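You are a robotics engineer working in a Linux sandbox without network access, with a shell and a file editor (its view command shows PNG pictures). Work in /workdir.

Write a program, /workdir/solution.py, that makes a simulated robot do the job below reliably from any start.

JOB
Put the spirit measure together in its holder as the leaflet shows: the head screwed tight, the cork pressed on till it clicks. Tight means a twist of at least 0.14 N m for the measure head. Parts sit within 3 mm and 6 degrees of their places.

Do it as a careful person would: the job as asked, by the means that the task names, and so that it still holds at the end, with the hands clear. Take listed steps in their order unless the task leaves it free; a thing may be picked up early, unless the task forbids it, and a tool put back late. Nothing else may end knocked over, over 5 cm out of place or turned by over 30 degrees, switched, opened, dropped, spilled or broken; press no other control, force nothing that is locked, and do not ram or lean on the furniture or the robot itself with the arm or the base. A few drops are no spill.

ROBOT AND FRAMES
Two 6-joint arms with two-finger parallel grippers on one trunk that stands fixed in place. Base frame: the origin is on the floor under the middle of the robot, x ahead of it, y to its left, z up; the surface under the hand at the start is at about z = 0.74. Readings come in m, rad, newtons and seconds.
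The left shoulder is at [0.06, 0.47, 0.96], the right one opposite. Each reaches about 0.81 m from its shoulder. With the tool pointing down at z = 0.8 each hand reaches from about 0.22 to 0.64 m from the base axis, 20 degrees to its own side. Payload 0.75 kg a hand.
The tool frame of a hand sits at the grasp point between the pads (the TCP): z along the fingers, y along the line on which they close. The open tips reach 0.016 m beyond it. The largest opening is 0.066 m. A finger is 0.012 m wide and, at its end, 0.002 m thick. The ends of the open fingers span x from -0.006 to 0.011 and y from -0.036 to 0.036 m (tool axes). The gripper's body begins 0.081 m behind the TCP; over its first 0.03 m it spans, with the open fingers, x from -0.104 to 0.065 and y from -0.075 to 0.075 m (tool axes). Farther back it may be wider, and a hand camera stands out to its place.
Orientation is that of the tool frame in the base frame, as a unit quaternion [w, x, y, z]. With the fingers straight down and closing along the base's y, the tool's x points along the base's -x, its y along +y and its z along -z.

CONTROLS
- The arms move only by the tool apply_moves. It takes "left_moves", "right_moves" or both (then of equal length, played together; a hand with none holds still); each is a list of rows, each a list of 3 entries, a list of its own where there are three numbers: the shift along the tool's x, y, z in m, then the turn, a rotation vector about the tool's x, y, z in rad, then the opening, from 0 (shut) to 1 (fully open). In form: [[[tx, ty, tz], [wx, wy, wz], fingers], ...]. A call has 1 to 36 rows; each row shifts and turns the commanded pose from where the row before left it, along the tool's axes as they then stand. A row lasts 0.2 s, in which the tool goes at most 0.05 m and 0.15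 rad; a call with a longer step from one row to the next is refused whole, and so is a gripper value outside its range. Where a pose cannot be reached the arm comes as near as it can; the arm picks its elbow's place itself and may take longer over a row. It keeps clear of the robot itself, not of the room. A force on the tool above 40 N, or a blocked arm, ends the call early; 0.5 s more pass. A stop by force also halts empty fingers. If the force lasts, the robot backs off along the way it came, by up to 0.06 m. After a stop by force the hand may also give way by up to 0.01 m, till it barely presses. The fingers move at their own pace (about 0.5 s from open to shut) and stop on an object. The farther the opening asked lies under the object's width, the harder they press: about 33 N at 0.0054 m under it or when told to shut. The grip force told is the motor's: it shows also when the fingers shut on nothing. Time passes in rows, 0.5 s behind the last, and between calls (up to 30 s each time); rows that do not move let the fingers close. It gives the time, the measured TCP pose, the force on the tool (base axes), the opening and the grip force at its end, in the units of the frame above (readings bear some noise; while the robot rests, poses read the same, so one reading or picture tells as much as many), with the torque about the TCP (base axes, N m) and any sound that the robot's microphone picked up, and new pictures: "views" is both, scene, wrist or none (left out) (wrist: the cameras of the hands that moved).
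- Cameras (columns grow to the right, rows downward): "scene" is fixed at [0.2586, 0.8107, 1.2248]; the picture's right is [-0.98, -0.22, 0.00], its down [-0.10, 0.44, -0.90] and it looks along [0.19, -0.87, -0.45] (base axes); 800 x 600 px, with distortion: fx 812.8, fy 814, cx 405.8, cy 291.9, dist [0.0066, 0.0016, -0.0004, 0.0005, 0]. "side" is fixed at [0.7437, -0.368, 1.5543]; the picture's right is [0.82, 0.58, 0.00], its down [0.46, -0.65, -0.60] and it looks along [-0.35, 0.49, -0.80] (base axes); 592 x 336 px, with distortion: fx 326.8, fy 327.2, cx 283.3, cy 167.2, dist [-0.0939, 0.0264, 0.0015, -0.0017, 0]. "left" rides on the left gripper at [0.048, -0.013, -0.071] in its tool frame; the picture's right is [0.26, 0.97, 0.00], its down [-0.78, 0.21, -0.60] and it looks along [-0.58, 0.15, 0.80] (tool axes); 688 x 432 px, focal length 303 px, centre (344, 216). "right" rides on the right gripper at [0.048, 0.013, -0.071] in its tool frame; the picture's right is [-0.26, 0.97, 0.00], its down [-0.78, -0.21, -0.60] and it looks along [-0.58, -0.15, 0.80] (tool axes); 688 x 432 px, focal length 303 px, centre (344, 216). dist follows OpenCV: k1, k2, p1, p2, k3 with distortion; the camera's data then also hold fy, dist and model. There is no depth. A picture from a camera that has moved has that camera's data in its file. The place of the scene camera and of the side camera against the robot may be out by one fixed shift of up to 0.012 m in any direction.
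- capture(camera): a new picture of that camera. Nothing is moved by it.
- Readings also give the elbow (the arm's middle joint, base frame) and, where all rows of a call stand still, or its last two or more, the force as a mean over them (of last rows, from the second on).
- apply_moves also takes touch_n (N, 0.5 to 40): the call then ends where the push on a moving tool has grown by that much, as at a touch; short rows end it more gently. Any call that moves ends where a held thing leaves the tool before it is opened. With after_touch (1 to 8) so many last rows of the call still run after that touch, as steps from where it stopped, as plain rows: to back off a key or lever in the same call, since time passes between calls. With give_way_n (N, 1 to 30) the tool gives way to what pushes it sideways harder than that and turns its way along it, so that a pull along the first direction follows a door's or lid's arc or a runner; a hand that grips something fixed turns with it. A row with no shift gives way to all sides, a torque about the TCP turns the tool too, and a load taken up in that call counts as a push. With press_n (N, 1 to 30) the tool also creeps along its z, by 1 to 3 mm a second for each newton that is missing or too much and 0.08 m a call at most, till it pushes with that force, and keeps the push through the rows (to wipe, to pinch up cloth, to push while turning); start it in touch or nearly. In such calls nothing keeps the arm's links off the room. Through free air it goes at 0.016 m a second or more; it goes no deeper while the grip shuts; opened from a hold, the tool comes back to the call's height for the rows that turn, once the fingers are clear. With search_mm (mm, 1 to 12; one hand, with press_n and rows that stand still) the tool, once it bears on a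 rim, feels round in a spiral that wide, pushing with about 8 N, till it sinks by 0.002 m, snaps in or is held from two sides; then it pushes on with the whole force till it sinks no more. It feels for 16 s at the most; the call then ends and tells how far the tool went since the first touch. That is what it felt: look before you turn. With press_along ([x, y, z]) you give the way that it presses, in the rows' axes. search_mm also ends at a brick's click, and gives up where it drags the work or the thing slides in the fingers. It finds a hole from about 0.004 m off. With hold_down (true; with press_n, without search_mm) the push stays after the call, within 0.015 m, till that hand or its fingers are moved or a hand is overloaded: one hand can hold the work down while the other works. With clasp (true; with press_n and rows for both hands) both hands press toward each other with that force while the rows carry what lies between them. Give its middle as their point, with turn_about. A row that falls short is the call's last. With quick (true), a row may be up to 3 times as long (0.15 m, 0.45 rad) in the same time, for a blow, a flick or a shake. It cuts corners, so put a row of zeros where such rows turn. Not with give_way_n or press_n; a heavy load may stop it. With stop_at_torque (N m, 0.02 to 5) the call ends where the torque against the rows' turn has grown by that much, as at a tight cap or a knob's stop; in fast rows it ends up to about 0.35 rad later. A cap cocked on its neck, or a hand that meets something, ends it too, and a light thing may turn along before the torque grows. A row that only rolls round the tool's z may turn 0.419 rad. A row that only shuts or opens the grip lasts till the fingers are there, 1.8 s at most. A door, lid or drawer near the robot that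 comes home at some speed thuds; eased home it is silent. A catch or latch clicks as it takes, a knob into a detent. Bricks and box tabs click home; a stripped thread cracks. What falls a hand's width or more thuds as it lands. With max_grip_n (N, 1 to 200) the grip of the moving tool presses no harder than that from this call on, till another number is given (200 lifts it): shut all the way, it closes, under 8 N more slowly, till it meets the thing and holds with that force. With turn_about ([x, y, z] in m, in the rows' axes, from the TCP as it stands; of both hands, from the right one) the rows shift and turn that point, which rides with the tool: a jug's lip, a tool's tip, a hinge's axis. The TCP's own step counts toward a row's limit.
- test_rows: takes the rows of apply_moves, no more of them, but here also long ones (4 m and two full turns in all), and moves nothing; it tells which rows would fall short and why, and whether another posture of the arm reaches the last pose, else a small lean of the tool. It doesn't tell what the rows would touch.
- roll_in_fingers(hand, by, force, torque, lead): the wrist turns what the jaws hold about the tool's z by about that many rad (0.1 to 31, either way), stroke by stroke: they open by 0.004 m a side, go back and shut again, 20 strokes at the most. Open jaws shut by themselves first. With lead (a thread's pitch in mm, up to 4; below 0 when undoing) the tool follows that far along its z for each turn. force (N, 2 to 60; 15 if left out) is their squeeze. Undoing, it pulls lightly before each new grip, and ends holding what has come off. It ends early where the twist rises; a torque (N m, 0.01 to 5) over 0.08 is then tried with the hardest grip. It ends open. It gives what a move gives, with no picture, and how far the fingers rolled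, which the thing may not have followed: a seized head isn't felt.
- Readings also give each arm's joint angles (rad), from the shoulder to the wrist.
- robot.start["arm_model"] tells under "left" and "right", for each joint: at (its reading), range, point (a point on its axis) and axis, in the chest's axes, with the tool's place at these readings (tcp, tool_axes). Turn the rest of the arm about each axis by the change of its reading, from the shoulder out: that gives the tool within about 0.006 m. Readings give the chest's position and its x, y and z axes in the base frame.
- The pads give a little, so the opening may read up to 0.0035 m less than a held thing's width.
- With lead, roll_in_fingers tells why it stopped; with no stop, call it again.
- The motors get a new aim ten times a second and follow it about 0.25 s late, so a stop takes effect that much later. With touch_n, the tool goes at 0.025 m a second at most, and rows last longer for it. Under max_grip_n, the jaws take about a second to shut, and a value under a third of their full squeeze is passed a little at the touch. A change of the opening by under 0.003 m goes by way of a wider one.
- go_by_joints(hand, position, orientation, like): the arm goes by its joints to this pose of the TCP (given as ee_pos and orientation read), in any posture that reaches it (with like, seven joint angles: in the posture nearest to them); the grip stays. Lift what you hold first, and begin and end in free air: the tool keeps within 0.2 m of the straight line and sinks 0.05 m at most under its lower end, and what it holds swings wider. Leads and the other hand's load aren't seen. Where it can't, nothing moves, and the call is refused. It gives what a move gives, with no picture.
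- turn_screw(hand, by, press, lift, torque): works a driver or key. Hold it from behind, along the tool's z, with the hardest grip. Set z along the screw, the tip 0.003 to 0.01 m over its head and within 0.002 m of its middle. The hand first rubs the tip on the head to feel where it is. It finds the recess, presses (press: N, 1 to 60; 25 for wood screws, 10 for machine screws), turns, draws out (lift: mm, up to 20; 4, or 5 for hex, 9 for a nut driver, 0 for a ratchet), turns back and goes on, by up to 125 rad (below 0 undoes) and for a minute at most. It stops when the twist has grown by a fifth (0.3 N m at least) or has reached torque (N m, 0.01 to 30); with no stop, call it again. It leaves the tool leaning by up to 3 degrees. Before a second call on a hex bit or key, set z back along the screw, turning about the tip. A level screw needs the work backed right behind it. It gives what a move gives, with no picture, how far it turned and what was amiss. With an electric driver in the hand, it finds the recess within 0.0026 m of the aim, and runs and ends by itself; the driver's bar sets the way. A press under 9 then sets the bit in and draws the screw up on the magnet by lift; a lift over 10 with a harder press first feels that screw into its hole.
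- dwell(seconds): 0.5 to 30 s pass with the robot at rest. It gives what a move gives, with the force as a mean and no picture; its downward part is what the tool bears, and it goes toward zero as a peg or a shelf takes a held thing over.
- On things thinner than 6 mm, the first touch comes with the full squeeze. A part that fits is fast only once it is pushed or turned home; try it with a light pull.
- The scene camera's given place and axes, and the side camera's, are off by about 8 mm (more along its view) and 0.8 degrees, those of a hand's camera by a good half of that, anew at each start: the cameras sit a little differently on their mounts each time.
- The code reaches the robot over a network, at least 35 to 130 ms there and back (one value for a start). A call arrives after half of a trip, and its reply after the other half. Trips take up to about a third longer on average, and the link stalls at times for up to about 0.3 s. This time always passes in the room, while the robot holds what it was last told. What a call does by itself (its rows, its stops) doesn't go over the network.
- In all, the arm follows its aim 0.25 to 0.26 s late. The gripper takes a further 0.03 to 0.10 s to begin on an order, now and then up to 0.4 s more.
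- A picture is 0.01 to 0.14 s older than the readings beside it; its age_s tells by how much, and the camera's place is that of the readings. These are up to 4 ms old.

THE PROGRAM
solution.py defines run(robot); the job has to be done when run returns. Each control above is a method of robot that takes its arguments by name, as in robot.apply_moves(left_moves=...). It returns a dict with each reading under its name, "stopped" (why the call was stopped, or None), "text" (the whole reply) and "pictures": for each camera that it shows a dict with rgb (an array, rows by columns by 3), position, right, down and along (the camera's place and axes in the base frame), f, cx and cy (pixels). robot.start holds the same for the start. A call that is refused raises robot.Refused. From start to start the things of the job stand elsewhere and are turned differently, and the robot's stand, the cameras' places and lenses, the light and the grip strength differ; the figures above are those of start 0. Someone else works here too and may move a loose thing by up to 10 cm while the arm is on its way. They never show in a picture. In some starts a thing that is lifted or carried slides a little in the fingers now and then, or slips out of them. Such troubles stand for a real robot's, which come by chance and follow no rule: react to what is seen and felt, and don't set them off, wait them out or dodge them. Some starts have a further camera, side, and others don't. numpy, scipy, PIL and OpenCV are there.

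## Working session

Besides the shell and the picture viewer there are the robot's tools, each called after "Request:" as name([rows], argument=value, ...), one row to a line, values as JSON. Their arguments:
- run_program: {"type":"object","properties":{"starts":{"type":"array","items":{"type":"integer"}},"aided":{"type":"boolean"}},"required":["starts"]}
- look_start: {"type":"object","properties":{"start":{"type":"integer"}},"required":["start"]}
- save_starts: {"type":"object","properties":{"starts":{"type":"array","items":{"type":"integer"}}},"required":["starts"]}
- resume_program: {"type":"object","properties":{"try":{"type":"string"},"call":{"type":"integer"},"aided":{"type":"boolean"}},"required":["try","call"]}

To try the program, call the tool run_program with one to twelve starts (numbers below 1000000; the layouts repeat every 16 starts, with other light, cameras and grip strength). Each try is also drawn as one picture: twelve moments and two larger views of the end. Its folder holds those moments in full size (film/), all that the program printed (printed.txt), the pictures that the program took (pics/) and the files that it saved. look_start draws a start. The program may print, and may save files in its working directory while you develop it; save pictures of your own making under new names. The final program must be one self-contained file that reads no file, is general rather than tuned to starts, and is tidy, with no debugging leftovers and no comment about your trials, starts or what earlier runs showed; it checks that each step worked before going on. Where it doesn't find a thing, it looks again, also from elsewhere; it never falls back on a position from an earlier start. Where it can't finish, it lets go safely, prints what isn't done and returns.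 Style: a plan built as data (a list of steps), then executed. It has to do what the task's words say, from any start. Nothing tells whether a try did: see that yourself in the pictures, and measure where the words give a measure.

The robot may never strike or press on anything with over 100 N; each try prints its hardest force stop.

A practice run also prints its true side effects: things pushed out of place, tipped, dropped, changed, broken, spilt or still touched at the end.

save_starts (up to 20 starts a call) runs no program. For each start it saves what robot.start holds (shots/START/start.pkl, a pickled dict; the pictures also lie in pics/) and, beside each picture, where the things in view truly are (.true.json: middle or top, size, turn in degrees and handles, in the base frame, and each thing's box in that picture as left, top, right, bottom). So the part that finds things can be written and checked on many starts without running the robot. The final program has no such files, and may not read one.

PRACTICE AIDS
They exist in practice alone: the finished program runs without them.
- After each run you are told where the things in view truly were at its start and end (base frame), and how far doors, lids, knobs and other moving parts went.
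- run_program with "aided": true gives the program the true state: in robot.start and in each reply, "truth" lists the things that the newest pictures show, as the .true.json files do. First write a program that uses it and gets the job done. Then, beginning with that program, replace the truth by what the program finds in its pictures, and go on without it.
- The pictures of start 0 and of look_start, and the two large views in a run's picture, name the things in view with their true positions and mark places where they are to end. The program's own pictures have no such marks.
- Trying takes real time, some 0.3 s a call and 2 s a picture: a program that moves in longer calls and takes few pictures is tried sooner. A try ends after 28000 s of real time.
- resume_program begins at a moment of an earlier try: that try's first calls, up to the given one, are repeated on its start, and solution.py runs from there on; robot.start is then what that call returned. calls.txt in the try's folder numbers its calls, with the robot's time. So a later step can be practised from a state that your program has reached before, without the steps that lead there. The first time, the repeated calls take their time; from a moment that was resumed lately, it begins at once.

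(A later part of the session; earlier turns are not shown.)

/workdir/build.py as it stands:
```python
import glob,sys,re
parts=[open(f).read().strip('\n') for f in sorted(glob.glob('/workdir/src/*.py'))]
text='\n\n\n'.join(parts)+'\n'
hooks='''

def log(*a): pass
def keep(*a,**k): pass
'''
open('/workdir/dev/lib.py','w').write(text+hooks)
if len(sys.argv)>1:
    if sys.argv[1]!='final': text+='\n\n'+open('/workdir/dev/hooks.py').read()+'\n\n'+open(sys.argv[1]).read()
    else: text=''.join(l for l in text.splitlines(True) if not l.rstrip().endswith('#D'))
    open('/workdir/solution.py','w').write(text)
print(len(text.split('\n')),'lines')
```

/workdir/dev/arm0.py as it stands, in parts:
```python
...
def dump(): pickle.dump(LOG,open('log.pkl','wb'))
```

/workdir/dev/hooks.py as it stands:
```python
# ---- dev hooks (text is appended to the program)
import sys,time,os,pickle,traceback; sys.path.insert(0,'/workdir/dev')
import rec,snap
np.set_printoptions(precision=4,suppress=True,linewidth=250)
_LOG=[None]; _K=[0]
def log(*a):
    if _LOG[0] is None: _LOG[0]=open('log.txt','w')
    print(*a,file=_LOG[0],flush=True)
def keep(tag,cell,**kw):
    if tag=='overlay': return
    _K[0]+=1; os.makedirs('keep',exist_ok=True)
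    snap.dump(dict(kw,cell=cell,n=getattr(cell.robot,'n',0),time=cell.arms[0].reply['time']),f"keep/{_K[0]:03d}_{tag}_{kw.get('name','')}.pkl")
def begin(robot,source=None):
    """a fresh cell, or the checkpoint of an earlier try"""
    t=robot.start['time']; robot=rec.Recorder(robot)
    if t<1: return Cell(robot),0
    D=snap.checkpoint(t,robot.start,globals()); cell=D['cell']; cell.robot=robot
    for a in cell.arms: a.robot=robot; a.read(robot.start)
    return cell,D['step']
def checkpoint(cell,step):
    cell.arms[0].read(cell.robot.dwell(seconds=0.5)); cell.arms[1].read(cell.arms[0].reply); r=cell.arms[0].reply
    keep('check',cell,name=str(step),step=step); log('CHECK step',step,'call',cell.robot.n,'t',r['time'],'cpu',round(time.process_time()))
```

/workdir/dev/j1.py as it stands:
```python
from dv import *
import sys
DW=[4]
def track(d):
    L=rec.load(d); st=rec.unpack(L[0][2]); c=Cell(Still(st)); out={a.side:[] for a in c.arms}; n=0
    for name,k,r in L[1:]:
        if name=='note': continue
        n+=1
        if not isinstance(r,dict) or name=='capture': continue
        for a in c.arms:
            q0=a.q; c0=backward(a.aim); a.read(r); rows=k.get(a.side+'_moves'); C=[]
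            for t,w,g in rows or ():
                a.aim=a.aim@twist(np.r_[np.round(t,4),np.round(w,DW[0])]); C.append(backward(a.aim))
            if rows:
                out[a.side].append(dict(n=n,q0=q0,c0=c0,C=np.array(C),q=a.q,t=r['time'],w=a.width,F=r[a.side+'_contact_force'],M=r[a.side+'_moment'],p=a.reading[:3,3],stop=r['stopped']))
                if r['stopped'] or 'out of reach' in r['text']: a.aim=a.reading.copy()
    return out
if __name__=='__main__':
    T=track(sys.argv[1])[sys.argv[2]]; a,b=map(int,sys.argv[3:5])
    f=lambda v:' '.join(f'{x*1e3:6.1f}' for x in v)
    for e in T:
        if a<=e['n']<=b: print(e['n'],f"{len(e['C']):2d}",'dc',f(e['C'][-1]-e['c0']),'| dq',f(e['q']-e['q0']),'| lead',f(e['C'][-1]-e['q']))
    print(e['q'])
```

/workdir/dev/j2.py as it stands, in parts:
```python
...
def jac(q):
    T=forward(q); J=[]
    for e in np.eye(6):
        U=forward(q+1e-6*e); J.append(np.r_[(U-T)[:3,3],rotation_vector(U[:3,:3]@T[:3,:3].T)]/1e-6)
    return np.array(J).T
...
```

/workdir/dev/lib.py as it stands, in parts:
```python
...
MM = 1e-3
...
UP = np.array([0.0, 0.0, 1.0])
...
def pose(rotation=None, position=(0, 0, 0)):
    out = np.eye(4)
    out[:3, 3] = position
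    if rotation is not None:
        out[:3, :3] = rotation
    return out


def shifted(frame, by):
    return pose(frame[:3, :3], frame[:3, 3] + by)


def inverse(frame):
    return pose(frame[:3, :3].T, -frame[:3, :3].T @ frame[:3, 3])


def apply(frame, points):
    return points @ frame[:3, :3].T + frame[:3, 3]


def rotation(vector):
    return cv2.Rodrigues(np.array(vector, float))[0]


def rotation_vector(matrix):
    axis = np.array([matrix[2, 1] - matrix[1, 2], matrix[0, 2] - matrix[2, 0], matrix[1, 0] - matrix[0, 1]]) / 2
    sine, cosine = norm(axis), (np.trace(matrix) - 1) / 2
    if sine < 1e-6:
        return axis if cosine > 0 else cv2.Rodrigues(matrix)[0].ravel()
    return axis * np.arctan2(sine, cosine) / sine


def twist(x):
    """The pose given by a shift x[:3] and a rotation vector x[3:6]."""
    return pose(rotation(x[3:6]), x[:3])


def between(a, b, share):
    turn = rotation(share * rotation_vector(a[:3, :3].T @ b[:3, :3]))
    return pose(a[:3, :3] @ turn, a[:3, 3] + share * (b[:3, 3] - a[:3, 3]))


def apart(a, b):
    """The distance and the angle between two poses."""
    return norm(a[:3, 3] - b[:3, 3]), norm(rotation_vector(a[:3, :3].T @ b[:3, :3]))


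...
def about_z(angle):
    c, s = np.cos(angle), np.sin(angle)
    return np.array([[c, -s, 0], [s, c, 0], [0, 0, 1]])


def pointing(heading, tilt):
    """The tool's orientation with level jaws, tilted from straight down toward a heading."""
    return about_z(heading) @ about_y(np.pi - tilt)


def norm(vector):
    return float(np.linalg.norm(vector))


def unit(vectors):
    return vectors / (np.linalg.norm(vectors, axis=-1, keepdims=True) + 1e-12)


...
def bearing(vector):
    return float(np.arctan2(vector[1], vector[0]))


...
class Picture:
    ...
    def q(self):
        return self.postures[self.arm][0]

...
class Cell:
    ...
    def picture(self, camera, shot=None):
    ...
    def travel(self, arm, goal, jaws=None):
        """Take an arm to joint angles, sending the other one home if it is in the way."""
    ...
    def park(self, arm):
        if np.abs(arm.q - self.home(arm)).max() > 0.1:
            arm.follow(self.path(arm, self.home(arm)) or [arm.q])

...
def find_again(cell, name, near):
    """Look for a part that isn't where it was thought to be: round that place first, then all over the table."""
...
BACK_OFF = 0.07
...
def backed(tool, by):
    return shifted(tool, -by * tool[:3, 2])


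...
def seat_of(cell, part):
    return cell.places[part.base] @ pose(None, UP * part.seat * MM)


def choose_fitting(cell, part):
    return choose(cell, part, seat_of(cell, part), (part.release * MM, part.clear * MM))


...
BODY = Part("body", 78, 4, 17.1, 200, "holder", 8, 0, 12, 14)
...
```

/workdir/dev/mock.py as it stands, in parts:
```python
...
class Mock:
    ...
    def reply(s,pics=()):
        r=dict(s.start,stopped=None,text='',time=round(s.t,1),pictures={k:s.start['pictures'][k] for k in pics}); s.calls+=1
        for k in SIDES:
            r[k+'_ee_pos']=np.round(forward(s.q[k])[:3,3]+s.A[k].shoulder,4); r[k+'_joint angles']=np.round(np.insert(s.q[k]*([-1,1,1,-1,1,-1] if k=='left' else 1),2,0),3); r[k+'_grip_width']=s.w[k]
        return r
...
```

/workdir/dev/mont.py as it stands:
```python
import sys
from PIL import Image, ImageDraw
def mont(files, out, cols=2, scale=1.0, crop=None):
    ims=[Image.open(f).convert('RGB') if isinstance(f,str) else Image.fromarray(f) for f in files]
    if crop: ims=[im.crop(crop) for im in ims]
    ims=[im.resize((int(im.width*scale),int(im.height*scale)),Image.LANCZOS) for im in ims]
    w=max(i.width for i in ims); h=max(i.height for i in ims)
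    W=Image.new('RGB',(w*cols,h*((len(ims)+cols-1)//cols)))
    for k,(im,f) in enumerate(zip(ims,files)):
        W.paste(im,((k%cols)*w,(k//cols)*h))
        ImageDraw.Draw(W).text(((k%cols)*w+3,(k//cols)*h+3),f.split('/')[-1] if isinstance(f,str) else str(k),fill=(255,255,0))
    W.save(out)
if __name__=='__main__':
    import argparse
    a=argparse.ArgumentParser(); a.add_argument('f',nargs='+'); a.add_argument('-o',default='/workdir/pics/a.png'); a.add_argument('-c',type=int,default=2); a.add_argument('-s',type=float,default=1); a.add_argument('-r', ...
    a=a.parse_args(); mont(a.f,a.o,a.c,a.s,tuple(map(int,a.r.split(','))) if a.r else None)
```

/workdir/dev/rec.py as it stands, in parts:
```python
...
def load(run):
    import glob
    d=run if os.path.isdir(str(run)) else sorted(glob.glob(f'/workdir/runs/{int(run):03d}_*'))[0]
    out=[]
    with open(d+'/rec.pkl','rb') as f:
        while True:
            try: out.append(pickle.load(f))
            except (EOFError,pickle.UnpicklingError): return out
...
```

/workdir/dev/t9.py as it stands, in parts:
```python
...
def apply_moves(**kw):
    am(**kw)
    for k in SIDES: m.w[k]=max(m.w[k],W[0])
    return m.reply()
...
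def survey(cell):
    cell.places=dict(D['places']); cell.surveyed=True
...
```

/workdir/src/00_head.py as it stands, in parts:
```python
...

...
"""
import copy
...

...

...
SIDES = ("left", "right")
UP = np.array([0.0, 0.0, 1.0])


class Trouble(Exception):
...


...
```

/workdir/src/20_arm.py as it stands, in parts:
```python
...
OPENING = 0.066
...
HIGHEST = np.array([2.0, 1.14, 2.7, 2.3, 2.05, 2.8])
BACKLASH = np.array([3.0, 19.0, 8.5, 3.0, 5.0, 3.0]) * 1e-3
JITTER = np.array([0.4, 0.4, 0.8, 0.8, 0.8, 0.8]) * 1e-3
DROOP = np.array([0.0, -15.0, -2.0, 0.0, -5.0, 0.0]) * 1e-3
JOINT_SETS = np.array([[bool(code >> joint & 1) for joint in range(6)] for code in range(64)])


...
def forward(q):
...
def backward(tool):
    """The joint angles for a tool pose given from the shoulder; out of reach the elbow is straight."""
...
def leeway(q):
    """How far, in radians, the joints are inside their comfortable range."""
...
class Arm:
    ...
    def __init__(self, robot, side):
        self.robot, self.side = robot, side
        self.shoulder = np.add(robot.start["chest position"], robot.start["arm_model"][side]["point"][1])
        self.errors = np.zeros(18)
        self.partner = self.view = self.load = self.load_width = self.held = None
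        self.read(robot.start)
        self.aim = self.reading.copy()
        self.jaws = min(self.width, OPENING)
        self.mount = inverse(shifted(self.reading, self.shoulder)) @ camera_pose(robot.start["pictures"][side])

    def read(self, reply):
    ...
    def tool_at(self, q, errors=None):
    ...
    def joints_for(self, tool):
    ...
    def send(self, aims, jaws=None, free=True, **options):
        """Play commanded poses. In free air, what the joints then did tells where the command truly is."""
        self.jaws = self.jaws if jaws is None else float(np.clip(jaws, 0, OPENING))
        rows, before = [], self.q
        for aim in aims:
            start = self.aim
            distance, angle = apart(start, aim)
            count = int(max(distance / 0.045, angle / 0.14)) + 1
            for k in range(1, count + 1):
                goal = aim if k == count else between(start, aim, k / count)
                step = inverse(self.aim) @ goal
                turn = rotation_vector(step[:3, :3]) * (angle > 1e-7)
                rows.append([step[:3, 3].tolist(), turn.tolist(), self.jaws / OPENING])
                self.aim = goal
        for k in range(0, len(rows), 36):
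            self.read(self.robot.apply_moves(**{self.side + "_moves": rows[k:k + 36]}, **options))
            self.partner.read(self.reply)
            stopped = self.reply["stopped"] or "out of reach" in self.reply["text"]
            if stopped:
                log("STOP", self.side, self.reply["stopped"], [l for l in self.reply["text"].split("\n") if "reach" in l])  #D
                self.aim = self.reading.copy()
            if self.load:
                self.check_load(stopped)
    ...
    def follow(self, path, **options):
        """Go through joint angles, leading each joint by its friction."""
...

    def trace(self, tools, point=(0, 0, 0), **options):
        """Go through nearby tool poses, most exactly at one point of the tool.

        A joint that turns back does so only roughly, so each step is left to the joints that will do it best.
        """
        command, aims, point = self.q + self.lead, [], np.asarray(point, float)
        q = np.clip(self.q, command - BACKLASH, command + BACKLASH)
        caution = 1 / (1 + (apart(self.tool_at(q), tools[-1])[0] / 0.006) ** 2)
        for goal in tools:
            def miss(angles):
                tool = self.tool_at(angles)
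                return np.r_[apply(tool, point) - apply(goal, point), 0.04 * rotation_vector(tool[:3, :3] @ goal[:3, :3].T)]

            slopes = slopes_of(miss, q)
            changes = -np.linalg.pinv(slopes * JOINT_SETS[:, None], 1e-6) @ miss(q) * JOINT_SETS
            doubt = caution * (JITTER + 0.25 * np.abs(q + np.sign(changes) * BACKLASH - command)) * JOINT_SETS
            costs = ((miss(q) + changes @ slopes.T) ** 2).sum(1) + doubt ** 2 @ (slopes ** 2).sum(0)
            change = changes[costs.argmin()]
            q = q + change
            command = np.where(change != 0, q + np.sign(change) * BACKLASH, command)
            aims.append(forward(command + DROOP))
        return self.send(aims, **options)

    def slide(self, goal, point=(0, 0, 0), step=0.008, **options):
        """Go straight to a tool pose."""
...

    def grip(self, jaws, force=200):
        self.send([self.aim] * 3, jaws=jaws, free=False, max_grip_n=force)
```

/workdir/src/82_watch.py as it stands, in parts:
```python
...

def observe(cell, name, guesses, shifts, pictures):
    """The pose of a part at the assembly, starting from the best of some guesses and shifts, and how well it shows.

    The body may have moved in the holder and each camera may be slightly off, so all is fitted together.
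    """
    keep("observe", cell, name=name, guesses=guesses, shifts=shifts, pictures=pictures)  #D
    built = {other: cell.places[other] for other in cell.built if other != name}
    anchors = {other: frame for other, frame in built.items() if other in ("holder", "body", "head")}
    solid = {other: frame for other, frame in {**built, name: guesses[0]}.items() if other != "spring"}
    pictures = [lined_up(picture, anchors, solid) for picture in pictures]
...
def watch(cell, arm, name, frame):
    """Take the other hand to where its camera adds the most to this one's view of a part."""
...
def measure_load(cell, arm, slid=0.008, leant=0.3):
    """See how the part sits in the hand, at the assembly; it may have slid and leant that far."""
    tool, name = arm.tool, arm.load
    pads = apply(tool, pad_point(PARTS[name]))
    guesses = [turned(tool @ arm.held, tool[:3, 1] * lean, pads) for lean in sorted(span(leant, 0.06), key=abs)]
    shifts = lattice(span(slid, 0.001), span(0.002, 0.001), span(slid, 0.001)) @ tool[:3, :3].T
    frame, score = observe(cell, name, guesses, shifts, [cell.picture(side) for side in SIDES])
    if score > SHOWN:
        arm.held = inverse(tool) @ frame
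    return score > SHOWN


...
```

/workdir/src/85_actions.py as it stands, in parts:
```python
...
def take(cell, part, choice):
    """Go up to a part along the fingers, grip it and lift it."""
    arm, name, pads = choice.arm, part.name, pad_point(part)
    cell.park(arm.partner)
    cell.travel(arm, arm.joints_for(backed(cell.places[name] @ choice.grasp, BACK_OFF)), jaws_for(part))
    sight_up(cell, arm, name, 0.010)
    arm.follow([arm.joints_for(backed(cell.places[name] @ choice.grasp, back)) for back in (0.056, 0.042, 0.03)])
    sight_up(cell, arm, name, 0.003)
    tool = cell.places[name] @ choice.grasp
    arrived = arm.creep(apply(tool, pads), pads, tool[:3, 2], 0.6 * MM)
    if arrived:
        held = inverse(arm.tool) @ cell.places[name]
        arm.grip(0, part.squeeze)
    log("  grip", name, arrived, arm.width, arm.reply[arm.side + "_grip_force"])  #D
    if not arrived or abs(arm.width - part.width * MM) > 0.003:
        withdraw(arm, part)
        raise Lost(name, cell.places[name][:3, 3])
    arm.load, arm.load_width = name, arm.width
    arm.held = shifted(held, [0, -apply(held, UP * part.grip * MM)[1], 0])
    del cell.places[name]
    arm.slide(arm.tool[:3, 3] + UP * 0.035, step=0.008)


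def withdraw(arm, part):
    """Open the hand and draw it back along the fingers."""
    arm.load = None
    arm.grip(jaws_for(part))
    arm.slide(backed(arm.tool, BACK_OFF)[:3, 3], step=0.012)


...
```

```bash
cd /workdir; python - <<'E'
import re
s=open('src/20_arm.py').read()
old=s[s.index("                step = inverse(self.aim) @ goal\n"):s.index("        for k in range(0, len(rows), 36):")]
new='''                step = inverse(self.aim) @ goal
                step = np.round(np.r_[step[:3, 3], rotation_vector(step[:3, :3])], 4)
                rows.append([step[:3].tolist(), step[3:].tolist(), self.jaws / OPENING])
                self.aim = self.aim @ twist(step)
'''
s=s.replace(old,new)
open('src/20_arm.py','w').write(s)
E
cat > dev/tail4.py <<'E'
def run(robot):
    from scipy.spatial.transform import Rotation as Ro
    cell,_=begin(robot); arm=cell.arms[0]; cell.park(arm.partner); robot=cell.robot; R=[]
    q0=arm.joints_for(pose(pointing(-.9,.5),(.47,.12,.90))); cell.travel(arm,q0)
    def gbj(c):
        A=forward(c); p=np.round(A[:3,3]+arm.shoulder,4); o=np.round(np.roll(Ro.from_matrix(A[:3,:3]).as_quat(),1),4)
        arm.read(robot.go_by_joints(hand='left',position=p.tolist(),orientation=o.tolist())); arm.aim=pose(Ro.from_quat(np.roll(o,-1)).as_matrix(),p-arm.shoulder)
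    def rows(c): arm.send([forward(c)],free=False)
    c0=q0+DROOP; W=np.array([3,19,9,3,5.5,3])*1e-3
    for name,go in (('rows',rows),('gbj',gbj)):
        gbj(c0); arm.read(robot.dwell(seconds=20))
        for j in (0,4,1,2):
            c=c0.copy()
            for s,n in ((1,9),(-1,18),(1,9)):
                for k in range(n):
                    c[j]+=s*max(W[j]*.25,.001); go(c); R.append((name,j,backward(arm.aim),arm.q.copy(),arm.reading.copy(),arm.reply['time']))
    pickle.dump(R,open('R.pkl','wb'))
E
python build.py dev/tail4.py
```

```text
1576 lines
```

Request:
run_program(starts=[7])

```text
start 7: the program ran to its end; ended at 295 s after 294 calls; force stops 0; side effects: none; picture: runs/017_start7/film.png
truly, at the start (base frame, m): measure body middle [0.588, 0.241, 0.787], turned -169.0 degrees; measure spring middle [0.615, 0.086, 0.751], turned -48.0 degrees; brass plunger middle [0.502, -0.272, 0.763], turned 57.0 degrees; red seal middle [0.451, -0.167, 0.76], turned -99.0 degrees; clear chamber middle [0.362, 0.137, 0.758], turned -48.0 degrees; measure head middle [0.664, 0.353, 0.765], turned -145.0 degrees; tapered cork middle [0.576, -0.177, 0.752], turned -10.0 degrees; draining board middle [0.461, -0.106, 0.751], turned -99.0 degrees
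truly, at the end (base frame, m): measure body middle [0.588, 0.241, 0.787], turned -169.0 degrees; measure spring middle [0.615, 0.086, 0.751], turned -48.0 degrees; brass plunger middle [0.502, -0.272, 0.763], turned 57.0 degrees; red seal middle [0.451, -0.167, 0.76], turned -99.0 degrees; clear chamber middle [0.362, 0.137, 0.758], turned -48.0 degrees; measure head middle [0.664, 0.353, 0.765], turned -145.0 degrees; tapered cork middle [0.576, -0.177, 0.752], turned -10.0 degrees; draining board middle [0.461, -0.106, 0.751], turned -99.0 degrees; leaflet middle [0.761, -0.006, 0.873], turned -97.0 degrees
```

```bash
cd /workdir/dev; cat > k3.py <<'E'
from dv import *
from PIL import Image,ImageDraw
import sys
R=pickle.load(open(sys.argv[1]+'/R.pkl','rb'))
im=Image.new('RGB',(1500,840),'white'); d=ImageDraw.Draw(im)
C=np.array([r[2] for r in R]); Q=np.array([r[3] for r in R]); dx=1440/len(R)
for j in range(6):
    y0=j*140+70; m=np.median(Q[:,j]); sc=130/(np.ptp(C[:,j])*1e3+12); off=np.median(C[:,j]-Q[:,j])
    for v in range(-50,51,5):
        if abs(v*sc)<66: d.line([30,y0-v*sc,1490,y0-v*sc],fill=(225,225,225)); d.text((4,y0-v*sc-5),str(v),fill='black')
    for A,col in ((C[:,j]-off,'red'),(Q[:,j],'blue')): d.line([(30+dx*k,y0-(v-m)*1e3*sc) for k,v in enumerate(A)],fill=col)
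    d.text((40,y0-66),f'j{j+1} off {off*1e3:.1f}',fill='black')
for k in range(0,len(R),36): d.line([30+dx*k,0,30+dx*k,840],fill=(0,180,0))
im.save('../pics/a.png')
E
python k3.py ../runs/017_start7
```

```text
(no output)
```

View /workdir/pics/a.png

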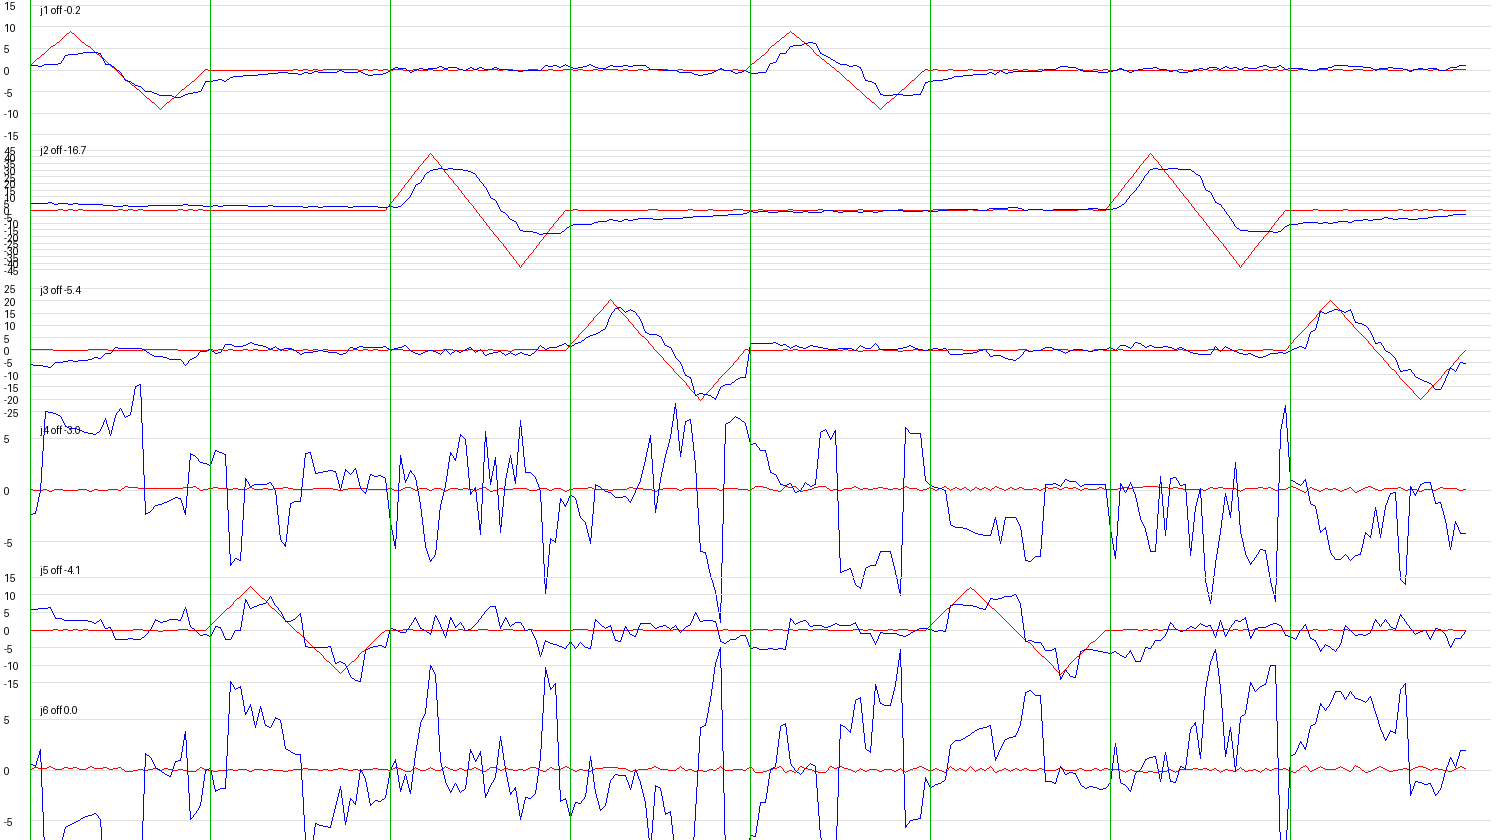

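```bash
cd /workdir; cat > dev/tail4.py <<'E'
def run(robot):
    cell,_=begin(robot); robot=cell.robot; rng=np.random.default_rng(int(robot.start['left_ee_pos'][0]*1e4)); R=[]
    def model(arm,goal,pt,share):
        aim,q=arm.aim,arm.q; here=apply(arm.tool,pt); goal=here+(goal-here)*[share,share,1]
        c0=backward(aim); lead=np.clip(arm.lead,-BACKLASH,BACKLASH)
        for _ in range(40):
            free=q+lead+backward(aim)-c0
            miss=goal-apply(arm.tool_at(np.clip(q,free-BACKLASH*.7,free+BACKLASH*.7) if 0 else np.clip(q,free-BACKLASH,free+BACKLASH)),pt)
            if norm(miss)<.1*MM: break
            aim=shifted(aim,.8*miss)
        return aim
    for arm in cell.arms:
      cell.park(arm.partner); s=np.sign(arm.shoulder[1])
      for k in range(3):
        while True:
            T=pose(pointing(s*rng.uniform(-1.2,-.2),rng.uniform(.2,.7)),(rng.uniform(.42,.56),s*rng.uniform(0,.15),.86))
            if min(leeway(arm.joints_for(shifted(T,UP*h))) for h in (0,.04))>.05: break
        pt=T[:3,:3].T@(-UP*.03); G=apply(T,pt)
        for v in range(5):
            arm.follow([arm.joints_for(shifted(T,UP*h)) for h in ((.03,.04,.03,.02,.012) if v else (.04,.04,.03,.02,.012))]) if v else (cell.travel(arm,arm.joints_for(shifted(T,UP*.05))) if 0 else arm.follow([arm.q+(arm.joints_for(shifted(T,UP*.05))-arm.q)*(i+1)/15 for i in range(15)]+[arm.joints_for(shifted(T,UP*h)) for h in (.04,.03,.02,.012)]))
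            E=[]
            for i in range(18):
                miss=G-apply(arm.tool,pt); E.append(-miss*1e3); step=.7*MM
                if v<3: aim=shifted(arm.aim,np.r_[miss[:2]*(.5,.9,1.3)[v],-step])
                else: aim=model(arm,G+UP*(-miss[2]-step),pt,(1,.6)[v-3])
                arm.send([aim],free=v>=3)
            R.append((v,arm.side,k,bearing(T[:3,3]-arm.shoulder),np.array(E)))
    pickle.dump(R,open('R.pkl','wb'))
E
python build.py dev/tail4.py; cd dev; python t9.py 0
```

```text
1587 lines
1144 859
```

Request:
run_program(starts=[1,4])

```text
start 1: the program ran to its end; ended at 528 s after 572 calls; force stops 0; side effects: none; picture: runs/018_start1/film.png
truly, at the start (base frame, m): measure body middle [0.565, 0.283, 0.787], turned 50.0 degrees; measure spring middle [0.614, -0.045, 0.751], turned 178.0 degrees; brass plunger middle [0.486, -0.081, 0.763], turned 76.0 degrees; red seal middle [0.359, -0.185, 0.76], turned -111.0 degrees; clear chamber middle [0.461, 0.096, 0.758], turned -71.0 degrees; measure head middle [0.455, 0.275, 0.765], turned -10.0 degrees; tapered cork middle [0.542, -0.16, 0.752], turned 124.0 degrees; draining board middle [0.381, -0.128, 0.751], turned -111.0 degrees
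truly, at the end (base frame, m): measure body middle [0.565, 0.283, 0.787], turned 50.0 degrees; measure spring middle [0.614, -0.045, 0.751], turned 178.0 degrees; brass plunger middle [0.486, -0.081, 0.763], turned 76.0 degrees; red seal middle [0.359, -0.185, 0.76], turned -111.0 degrees; clear chamber middle [0.461, 0.096, 0.758], turned -71.0 degrees; measure head middle [0.455, 0.275, 0.765], turned -10.0 degrees; tapered cork middle [0.542, -0.16, 0.752], turned 124.0 degrees; draining board middle [0.381, -0.128, 0.751], turned -111.0 degrees; leaflet middle [0.813, -0.02, 0.873], turned -81.0 degrees

start 4: the program ran to its end; ended at 491 s after 572 calls; force stops 0; side effects: none; picture: runs/018_start4/film.png
truly, at the start (base frame, m): measure body middle [0.549, -0.067, 0.787], turned -38.0 degrees; measure spring middle [0.51, 0.059, 0.751], turned -137.0 degrees; brass plunger middle [0.354, -0.214, 0.763], turned -65.0 degrees; red seal middle [0.508, -0.349, 0.76], turned -92.0 degrees; clear chamber middle [0.486, 0.107, 0.758], turned 1.0 degrees; measure head middle [0.335, 0.031, 0.765], turned -39.0 degrees; tapered cork middle [0.411, -0.202, 0.752], turned 139.0 degrees; draining board middle [0.51, -0.287, 0.751], turned -92.0 degrees; leaflet middle [0.706, -0.194, 0.873], turned -89.0 degrees
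truly, at the end (base frame, m): measure body middle [0.548, -0.067, 0.787], turned -40.0 degrees; measure spring middle [0.51, 0.059, 0.751], turned -137.0 degrees; brass plunger middle [0.354, -0.214, 0.763], turned -65.0 degrees; red seal middle [0.508, -0.349, 0.76], turned -92.0 degrees; clear chamber middle [0.486, 0.107, 0.758], turned 1.0 degrees; measure head middle [0.335, 0.031, 0.765], turned -39.0 degrees; tapered cork middle [0.411, -0.202, 0.752], turned 139.0 degrees; draining board middle [0.51, -0.287, 0.751], turned -92.0 degrees; leaflet middle [0.706, -0.194, 0.873], turned -89.0 degrees
```

```bash
cd /workdir/dev; cat > k4.py <<'E'
from dv import *
import sys
R=[r for d in glob.glob(f'../runs/{sys.argv[1]}_*') for r in pickle.load(open(d+'/R.pkl','rb'))]
for v in sorted({r[0] for r in R}):
    E=np.array([r[4]@about_z(r[3]) for r in R if r[0]==v]); L=np.hypot(E[...,0],E[...,1]); dz=np.diff(E[...,2])
    print(v,'med lat by step',np.median(L,0)[[0,1,2,3,4,6,8,12,17]].round(1),'late rms r,t',np.sqrt((E[:,6:,:2]**2).mean((0,1))).round(2),'mean',E[:,6:,:2].mean((0,1)).round(2),'P<.5',(L[:,6:]<.5).mean().round(2),'P<.8',(L[:,6:]<.8).mean().round(2),'dz',dz.mean().round(2),dz.std().round(2),'z0',E[:,0,2].mean().round(1))
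for r in [r for r in R if r[0]==0][:2]+[r for r in R if r[0]==4][:2]: print((r[4]@about_z(r[3])).T.round(1))
E
python k4.py 018 | sed -E 's/ +/ /g'
```

```text
0 med lat by step [1.7 1.6 1.5 1.5 1.3 1. 0.5 0.9 1. ] late rms r,t [1.11 0.43] mean [0.09 0.04] P<.5 0.24 P<.8 0.44 dz -0.9 0.93 z0 12.7
1 med lat by step [1.4 1.6 1.2 1. 1. 0.8 1.1 0.9 0.9] late rms r,t [0.9 0.52] mean [0.07 0.01] P<.5 0.24 P<.8 0.49 dz -0.95 1.13 z0 11.5
2 med lat by step [1.4 1.5 1.4 0.9 0.8 1. 1. 0.8 1.2] late rms r,t [0.93 0.54] mean [-0. 0.] P<.5 0.17 P<.8 0.43 dz -0.97 1.3 z0 10.8
3 med lat by step [1.7 1. 0.8 0.9 0.9 1.1 0.8 0.7 0.6] late rms r,t [0.86 0.48] mean [-0.07 -0.01] P<.5 0.24 P<.8 0.49 dz -1.15 1.2 z0 8.7
4 med lat by step [1.6 1.5 0.7 0.9 0.7 1. 0.7 1. 0.8] late rms r,t [0.84 0.55] mean [-0.09 0.03] P<.5 0.26 P<.8 0.51 dz -1.23 1.18 z0 10.0
[[ 0.9 0.6 0.6 0.6 -0.5 -0.8 -0.8 -1.3 -1.5 -1.4 -1.6 -1.7 -0.8 0.6 1.3 1.9 2.9 2. ]
 [ 1. 1.3 1.2 0.9 0.5 -0.1 -0.8 -0.5 -0.7 -0.7 -0.7 -0.4 -0.3 0.3 0.2 -0. -0. -0.2]
 [16.9 15.9 15.5 14.3 12.4 11.8 11.6 9.8 7.9 7.5 6. 4.5 4. 3.7 3.8 3.9 3.8 2.3]]
[[ 0. -1. -1.3 -1.7 -2.3 -1.5 -1.6 -0.9 -0.2 -0.2 -0. -0. 0.8 0.8 1.6 2.7 0.9 0.3]
 [ 2.2 2.6 1. -0.1 -0.4 -0.4 -0.4 -0.5 -0.5 -0.4 -0.4 -0.4 -0.3 -0.1 0.2 0.2 0.2 0.3]
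 [10.5 9. 8.5 6.3 3.9 2.3 1.7 0.5 0.2 -0.1 -0.6 -2. -1.9 -2.9 -2.8 -2.9 -4.7 -5.9]]
[[ 1.2 0.8 -0.5 -1.8 -0.2 0.9 1. 0.2 -0.3 -1. -0.9 -0.5 0.1 0.5 0.7 0. -0.4 0.7]
 [ 0.5 0.2 -0.3 -0.3 0.2 0.1 0.1 -0.1 0.6 0.6 0.5 0.4 0.3 0.2 -0.4 -0.8 -0.4 0.2]
 [11.3 10.2 8. 6.7 6.5 6.7 6.7 5.2 4.1 2.4 2. 1.7 1.2 0.7 0.2 -0.8 -2.1 -2. ]]
[[-0.3 -0.8 0.1 0.3 0.3 -1. -1. 0.1 0.5 1.1 0.1 -0.5 -1.6 -0.8 0.1 1.2 1.4 0.8]
 [-0.7 0.7 0.6 0.3 -0.3 -0.1 -0. -0.7 -0.6 -0.4 -0.2 0.8 0.9 0.5 0.1 -0.1 -0.2 -0.2]
 [13. 11.9 10.9 10.3 9.7 8.1 6.7 6.8 6.3 5.8 4.9 3.6 2.2 2.2 1.9 1.6 1.7 1.1]]
```

```bash
cd /workdir/dev; cat > k5.py <<'E'
from dv import *
from j2 import jac
from PIL import Image,ImageDraw
R=pickle.load(open('../runs/017_start7/R.pkl','rb')); L={r['time']:r for n,k,r in rec.load('../runs/017_start7') if isinstance(r,dict) and 'time' in r}
C=np.array([r[2] for r in R]); Q=np.array([r[3] for r in R])
T=np.array([jac(r[3]).T@np.r_[L[r[5]]['left_contact_force'],L[r[5]]['left_moment']] for r in R])
print(Q[0])
im=Image.new('RGB',(1200,720),'white'); d=ImageDraw.Draw(im); dx=1160/144
for j in range(6):
    lead=(C-Q)[:,j]; p=np.polyfit(lead,T[:,j],1); print(j+1,'kp',p.round(2),'res',(T[:,j]-np.polyval(p,lead)).std().round(3),'range',T[:,j].min().round(2),T[:,j].max().round(2))
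    y0=j*120+60
    for A,col in ((lead-np.median(lead),'red'),(-(T[:,j]-np.median(T[:,j])),'blue')): d.line([(30+dx*k,y0-v/np.abs(A).max()*55) for k,v in enumerate(A[:144])],fill=col)
for k in range(0,144,36): d.line([30+dx*k,0,30+dx*k,840],fill=(0,180,0))
im.save('../pics/a.png')
E
python k5.py
```

```text
[-0.6639  0.4276  1.6107 -0.1906  0.6324  0.3628]
1 kp [-54.28  -0.06] res 0.326 range -0.94 0.81
2 kp [-42.61  -0.77] res 0.535 range -1.67 1.76
3 kp [-153.92   -0.71] res 0.831 range -2.0 2.49
4 kp [-0.6 -0. ] res 0.076 range -0.21 0.2
5 kp [-32.17  -0.05] res 0.448 range -0.97 1.2
6 kp [-0.22  0.01] res 0.029 range -0.08 0.09
```

View /workdir/pics/a.png

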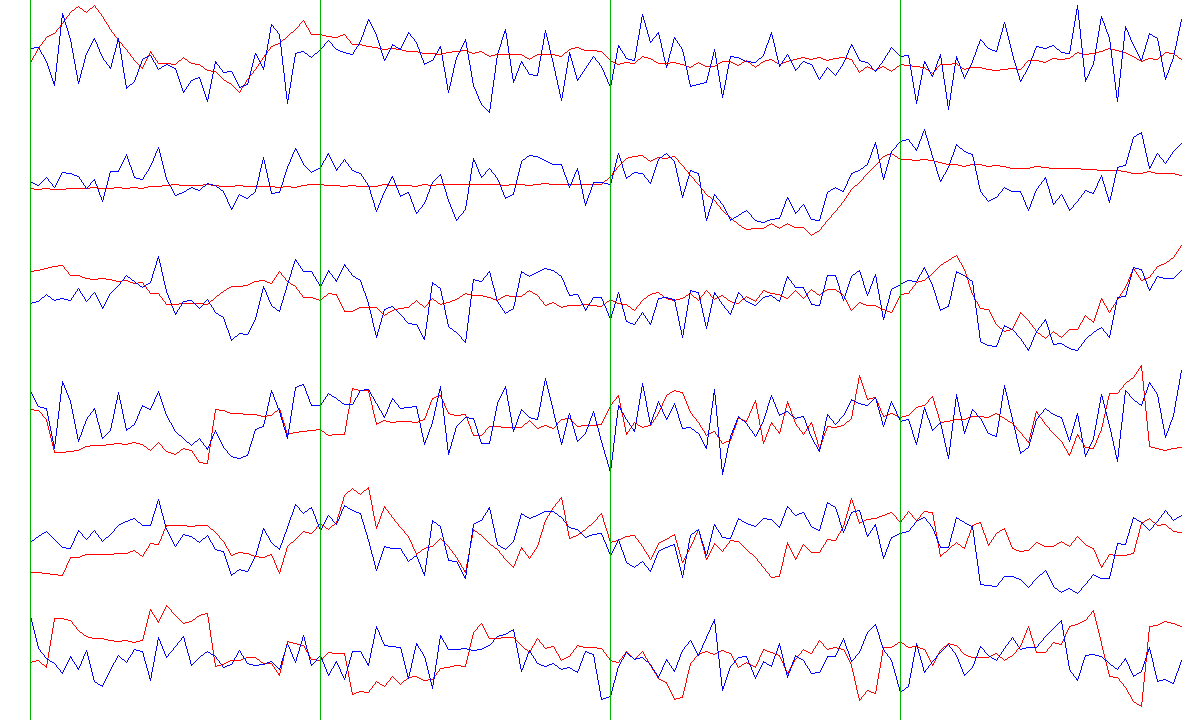

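```bash
cd /workdir; python - <<'E'
s=open('src/20_arm.py').read()
s=s.replace('''JITTER = np.array([0.4, 0.4, 0.8, 0.8, 0.8, 0.8]) * 1e-3
''','').replace('''JOINT_SETS = np.array([[bool(code >> joint & 1) for joint in range(6)] for code in range(64)])
''','').replace("DROOP = np.array([0.0, -15.0, -2.0, 0.0, -5.0, 0.0])","DROOP = np.array([0.0, -16.0, -4.0, 0.0, -4.0, 0.0])").replace("[3.0, 19.0, 8.5, 3.0, 5.0, 3.0]","[2.5, 17.0, 6.5, 2.5, 4.0, 2.5]")
s=s.replace("        self.aim = self.reading.copy()\n        self.jaws","        self.aim = forward(self.q + DROOP)\n        self.jaws")
s=s.replace("                self.aim = self.reading.copy()\n","                self.aim = forward(self.q + DROOP)\n")
a,b=s.index("    def trace("),s.index("    def grip(")
s=s[:a]+'''    def slide(self, goal, point, step=0.006, **options):
        """Take a point of the tool straight to a goal. The command only shifts, as that moves the hand most evenly."""
        start, aim, q, aims = apply(self.tool, point), self.aim, self.q, []
        offset = q + np.clip(self.lead, -BACKLASH, BACKLASH) - backward(aim)
        count = int(norm(goal - start) / step) + 1
        for k in range(count):
            for _ in range(40):
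                command = backward(aim) + offset
                rest = np.clip(q, command - BACKLASH, command + BACKLASH)
                miss = start + (goal - start) * (k + 1) / count - apply(self.tool_at(rest), point)
                if norm(miss) < 0.1 * MM:
                    break
                aim = shifted(aim, 0.8 * miss)
            aims.append(aim)
            q = rest
        return self.send(aims, **options)

    def creep(self, goal, point, way, within):
        """Bring a point of the tool to a goal in free air, along a way in ever shorter steps, correcting across it."""
        for attempt in range(14):
            here = apply(self.tool, point)
            gap = (goal - here) @ way
            across = goal - here - way * gap
            log("  creep", round(gap * 1e3, 1), np.round(across * 1e3, 1))  #D
            if abs(gap) < 1.5 * MM and norm(across) < within * (1 + attempt / 14):
                return True
            if not self.slide(here + 0.75 * across + way * gap * (0.6 if gap > 0.006 else 0.4), point):
                break
        return False

'''+s[b:]
open('src/20_arm.py','w').write(s)
s=open('src/85_actions.py').read()
s=s.replace("tool[:3, 2], 0.6 * MM)","tool[:3, 2], 0.9 * MM)").replace("arm.slide(arm.tool[:3, 3] + UP * 0.035, step=0.008)","arm.slide(arm.tool[:3, 3] + UP * 0.035, TCP)").replace("arm.slide(backed(arm.tool, BACK_OFF)[:3, 3], step=0.012)","arm.slide(backed(arm.tool, BACK_OFF)[:3, 3], TCP, 0.012)")
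open('src/85_actions.py','w').write(s)
s=open('src/00_head.py').read()
s=s.replace("UP = np.array([0.0, 0.0, 1.0])\n","UP = np.array([0.0, 0.0, 1.0])\nTCP = np.zeros(3)\n")
open('src/00_head.py','w').write(s)
s=open('src/82_watch.py').read()
s=s.replace("    tool, name = arm.tool, arm.load\n","    pictures = [cell.picture(side) for side in (arm.side, arm.partner.side)]\n    tool, name = arm.tool_at(pictures[0].q), arm.load\n").replace("observe(cell, name, guesses, shifts, [cell.picture(side) for side in SIDES])\n    if score","observe(cell, name, guesses, shifts, pictures)\n    if score")
open('src/82_watch.py','w').write(s)
E
cat > dev/tail5.py <<'E'
def orient(cell,arm,part,turn,height,lean=(0,0,0)):
    for k in range(6):
        if k in (0,2): measure_load(cell,arm)
        goal=shifted(seat_of(cell,part)@pose(about_z(turn))@pose(rotation(lean)),UP*height)
        tool=goal@inverse(arm.held); e=rotation_vector(tool[:3,:3]@arm.tool[:3,:3].T)
        if k>=2 and abs(e[2])<.006 and norm(e[:2])<.015 and apart(tool,arm.tool)[0]<.005: break
        arm.follow([arm.joints_for(between(arm.tool,tool,s)) for s in (.5,1)])
    log('orient',k,np.round(e,3))
def run(robot):
    cell,first=begin(robot); robot=cell.robot; part=BODY
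    try:
        if first==0:
            survey(cell); checkpoint(cell,1)
        for attempt in range(3):
            try: choice=choose_fitting(cell,part); take(cell,part,choice); break
            except Lost as e: log('LOST',e.name); find_again(cell,e.name,e.near)
        arm=choice.arm; seat=seat_of(cell,part)@pose(about_z(choice.turn)); goal=shifted(seat,UP*.024)
        cell.travel(arm,arm.joints_for(goal@inverse(arm.held))); watch(cell,arm,part.name,goal)
        log('tool in seat',(inverse(seat)@arm.tool)[:3,1:3].T.round(2).tolist(),'radial',(unit((seat[:3,3]-arm.shoulder)*[1,1,0])@seat[:3,:3]).round(2))
        def state():
            P=inverse(seat)@arm.tool@arm.held; return np.r_[P[:3,3]*1e3,rotation_vector(P[:3,:3])*1e3,arm.reply[arm.side+'_contact_force']]
        R=[]
        for trial,S in enumerate((0,1,0,1,0,1,2,2)):
            low=np.sign((arm.tool[:3,2]-arm.tool[:3,0])@seat[:3,:3])*[1,1,0]
            orient(cell,arm,part,choice.turn,.024,(-low[1]*.04,low[0]*.09,0) if S==1 else (0,0,0))
            end=arm.held[:3,3]; off=seat[:3,:3]@(-low*1.3*MM)*(S==1)
            arm.creep(seat[:3,3]+off+UP*.0145,end,-UP,.8*MM); E=[state()]; t0=arm.reply['time']
            if S<2:
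                lead=(arm.aim-arm.reading)[2,3]; top=apply(arm.tool,end)[2]
                for i in range(36):
                    here=apply(arm.tool,end); h=here[2]-seat[2,3]
                    if h<.0055: break
                    if S==0: target=seat[:3,3]+about_z(i*.8)[:,0]*np.clip(i-7,0,15)*.08*MM
                    else: target=seat[:3,3]+off*np.clip(1-(i-4)/3,-1,1)
                    top=max(top-1*MM,seat[2,3]+.004 if h>.008 else 0); z=arm.reading[2,3]+lead+(top-here[2])
                    arm.send([shifted(arm.aim,np.r_[(target-here)[:2]*.7,z-arm.aim[2,3]])],free=False); E.append(state())
            else:
                r=robot.apply_moves(**{arm.side+'_moves':[[[0,0,0],[0,0,0],0]]*4},press_n=6,search_mm=4,press_along=(-UP@arm.tool[:3,:3]).tolist())
                arm.read(r); arm.aim=forward(arm.q+DROOP); E.append(state()); log(r['stopped'],[l for l in r['text'].split('\n') if not l.startswith(('left','right','chest','time'))])
            held=arm.held; measure_load(cell,arm,.004,.18); E.append(state())
            log('TRIAL',trial,'S',S,'calls',len(E)-2,'t',round(arm.reply['time']-t0),'end',E[-2][:6].round(1),'seen',E[-1][:6].round(1)); R.append((S,np.array(E)))
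            pickle.dump(R,open('R.pkl','wb'))
            arm.slide(apply(arm.tool,end)*[1,1,0]+UP*(seat[2,3]+.026),end,.003); arm.follow([arm.joints_for(shifted(arm.tool,UP*.004))])
    except Exception as e: log(traceback.format_exc()); print('FAIL',repr(e))
E
python build.py dev/tail5.py; cd dev; python t9.py 0; grep -v -e creep -e cpu -e observe /tmp/m/log.txt | tail -22 | cut -c1-200
```

```text
1590 lines
413 334
  sight body 0.06 [ 14. 251.] [ 3.9 -3.6  0. ]
  grip body True 0.0171 0.0
  watch 25 [-0.02 -0.21  0.02] own [-0.07  0.01  0.13]
tool in seat [[0.34, 0.94, -0.0], [0.22, -0.08, -0.97]] radial [ 0.74 -0.68  0.  ]
orient 2 [-0.  0.  0.]
TRIAL 0 S 0 calls 10 t 8 end [ 0.   0.1  5.5 -0.1 -1.  -3.7] seen [ 0.   0.1  5.5 -0.1 -1.  -3.7]
orient 2 [ 0.     0.    -0.001]
TRIAL 1 S 1 calls 7 t 6 end [-3.   2.7  5.1 46.3 97.3 -2.3] seen [-3.   2.7  5.1 46.3 97.3 -2.3]
orient 2 [ 0. -0. -0.]
TRIAL 2 S 0 calls 36 t 29 end [ -1.5   1.2   6.7  -9.9 -10.5  -0.4] seen [ -1.5   1.2   6.7  -9.9 -10.5  -0.4]
orient 2 [0.    0.    0.001]
TRIAL 3 S 1 calls 10 t 8 end [ 0.5 -0.5  4.6 41.6 92.2 -3.2] seen [ 0.5 -0.5  4.6 41.6 92.2 -3.2]
orient 2 [ 0. -0. -0.]
TRIAL 4 S 0 calls 36 t 29 end [ -0.7   1.    7.3 -11.3 -12.    0.6] seen [ -0.7   1.    7.3 -11.3 -12.    0.6]
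orient 2 [ 0.  0. -0.]
TRIAL 5 S 1 calls 8 t 6 end [-0.2  0.2  4.1 42.8 93.6 -2.1] seen [-0.2  0.2  4.1 42.8 93.6 -2.1]
orient 2 [ 0. -0. -0.]
None ['']
TRIAL 6 S 2 calls 1 t 1 end [-0.3 -0.  15.8 -5.8 -6.4 -4.6] seen [-0.3 -0.  15.8 -5.8 -6.4 -4.6]
orient 2 [-0.001  0.     0.001]
None ['']
TRIAL 7 S 2 calls 1 t 1 end [ 0.4  0.6 15.2 -0.2 -0.6 -3.7] seen [ 0.4  0.6 15.2 -0.2 -0.6 -3.7]
```

Request:
run_program(starts=[0,10,2])

```text
start 0: the program ran to its end; ended at 397 s after 323 calls; force stops 0; side effects: measure body is still touched; picture: runs/019_start0/film.png
truly, at the start (base frame, m): measure body middle [0.409, 0.341, 0.787], turned -67.0 degrees; measure spring middle [0.558, 0.085, 0.751], turned 25.0 degrees; brass plunger middle [0.582, -0.217, 0.763], turned -53.0 degrees; red seal middle [0.395, -0.237, 0.76], turned -103.0 degrees; clear chamber middle [0.614, 0.22, 0.758], turned -66.0 degrees; measure head middle [0.389, 0.236, 0.765], turned 154.0 degrees; tapered cork middle [0.536, -0.01, 0.752], turned 179.0 degrees; draining board middle [0.409, -0.177, 0.751], turned -103.0 degrees
truly, at the end (base frame, m): measure body middle [0.478, 0.081, 0.818], turned -89.0 degrees; measure spring middle [0.558, 0.085, 0.751], turned 25.0 degrees; brass plunger middle [0.582, -0.217, 0.763], turned -53.0 degrees; red seal middle [0.395, -0.237, 0.76], turned -103.0 degrees; clear chamber middle [0.614, 0.22, 0.758], turned -66.0 degrees; measure head middle [0.389, 0.236, 0.765], turned 154.0 degrees; tapered cork middle [0.536, -0.01, 0.752], turned 179.0 degrees; draining board middle [0.409, -0.177, 0.751], turned -103.0 degrees; leaflet middle [0.78, 0.072, 0.873], turned -92.0 degrees

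start 10: the program ran to its end; ended at 208 s after 87 calls; force stops 0; side effects: none; picture: runs/019_start10/film.png
truly, at the start (base frame, m): measure body middle [0.413, -0.148, 0.787], turned 80.0 degrees; measure spring middle [0.501, -0.059, 0.751], turned -102.0 degrees; brass plunger middle [0.354, -0.153, 0.763], turned -39.0 degrees; red seal middle [0.56, -0.249, 0.76], turned -74.0 degrees; clear chamber middle [0.387, 0.336, 0.758], turned -172.0 degrees; measure head middle [0.409, 0.146, 0.765], turned -131.0 degrees; tapered cork middle [0.421, -0.215, 0.752], turned -70.0 degrees; draining board middle [0.543, -0.189, 0.751], turned -74.0 degrees
truly, at the end (base frame, m): measure body middle [0.413, -0.148, 0.787], turned 80.0 degrees; measure spring middle [0.501, -0.059, 0.751], turned -102.0 degrees; brass plunger middle [0.354, -0.153, 0.763], turned -39.0 degrees; red seal middle [0.56, -0.249, 0.76], turned -74.0 degrees; clear chamber middle [0.387, 0.336, 0.758], turned -172.0 degrees; measure head middle [0.409, 0.146, 0.765], turned -131.0 degrees; tapered cork middle [0.421, -0.215, 0.752], turned -70.0 degrees; draining board middle [0.543, -0.189, 0.751], turned -74.0 degrees; leaflet middle [0.739, -0.02, 0.873], turned -94.0 degrees
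FAIL TypeError("'NoneType' object is not subscriptable")

start 2: the program ran to its end; ended at 318 s after 287 calls; force stops 0; side effects: measure body is still touched; picture: runs/019_start2/film.png
truly, at the start (base frame, m): measure body middle [0.568, 0.023, 0.787], turned 73.0 degrees; measure spring middle [0.504, -0.106, 0.751], turned -142.0 degrees; brass plunger middle [0.527, -0.163, 0.763], turned 119.0 degrees; red seal middle [0.49, -0.378, 0.76], turned -102.0 degrees; clear chamber middle [0.444, 0.097, 0.758], turned -155.0 degrees; measure head middle [0.523, 0.163, 0.765], turned -102.0 degrees; tapered cork middle [0.376, 0.043, 0.752], turned 144.0 degrees; draining board middle [0.503, -0.317, 0.751], turned -102.0 degrees
truly, at the end (base frame, m): measure body middle [0.481, -0.02, 0.823], turned 90.0 degrees; measure spring middle [0.504, -0.106, 0.751], turned -142.0 degrees; brass plunger middle [0.527, -0.163, 0.763], turned 119.0 degrees; red seal middle [0.49, -0.378, 0.76], turned -102.0 degrees; clear chamber middle [0.444, 0.097, 0.758], turned -155.0 degrees; measure head middle [0.523, 0.163, 0.765], turned -102.0 degrees; tapered cork middle [0.376, 0.043, 0.752], turned 144.0 degrees; draining board middle [0.503, -0.317, 0.751], turned -102.0 degrees; leaflet middle [0.75, -0.041, 0.873], turned -93.0 degrees
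```

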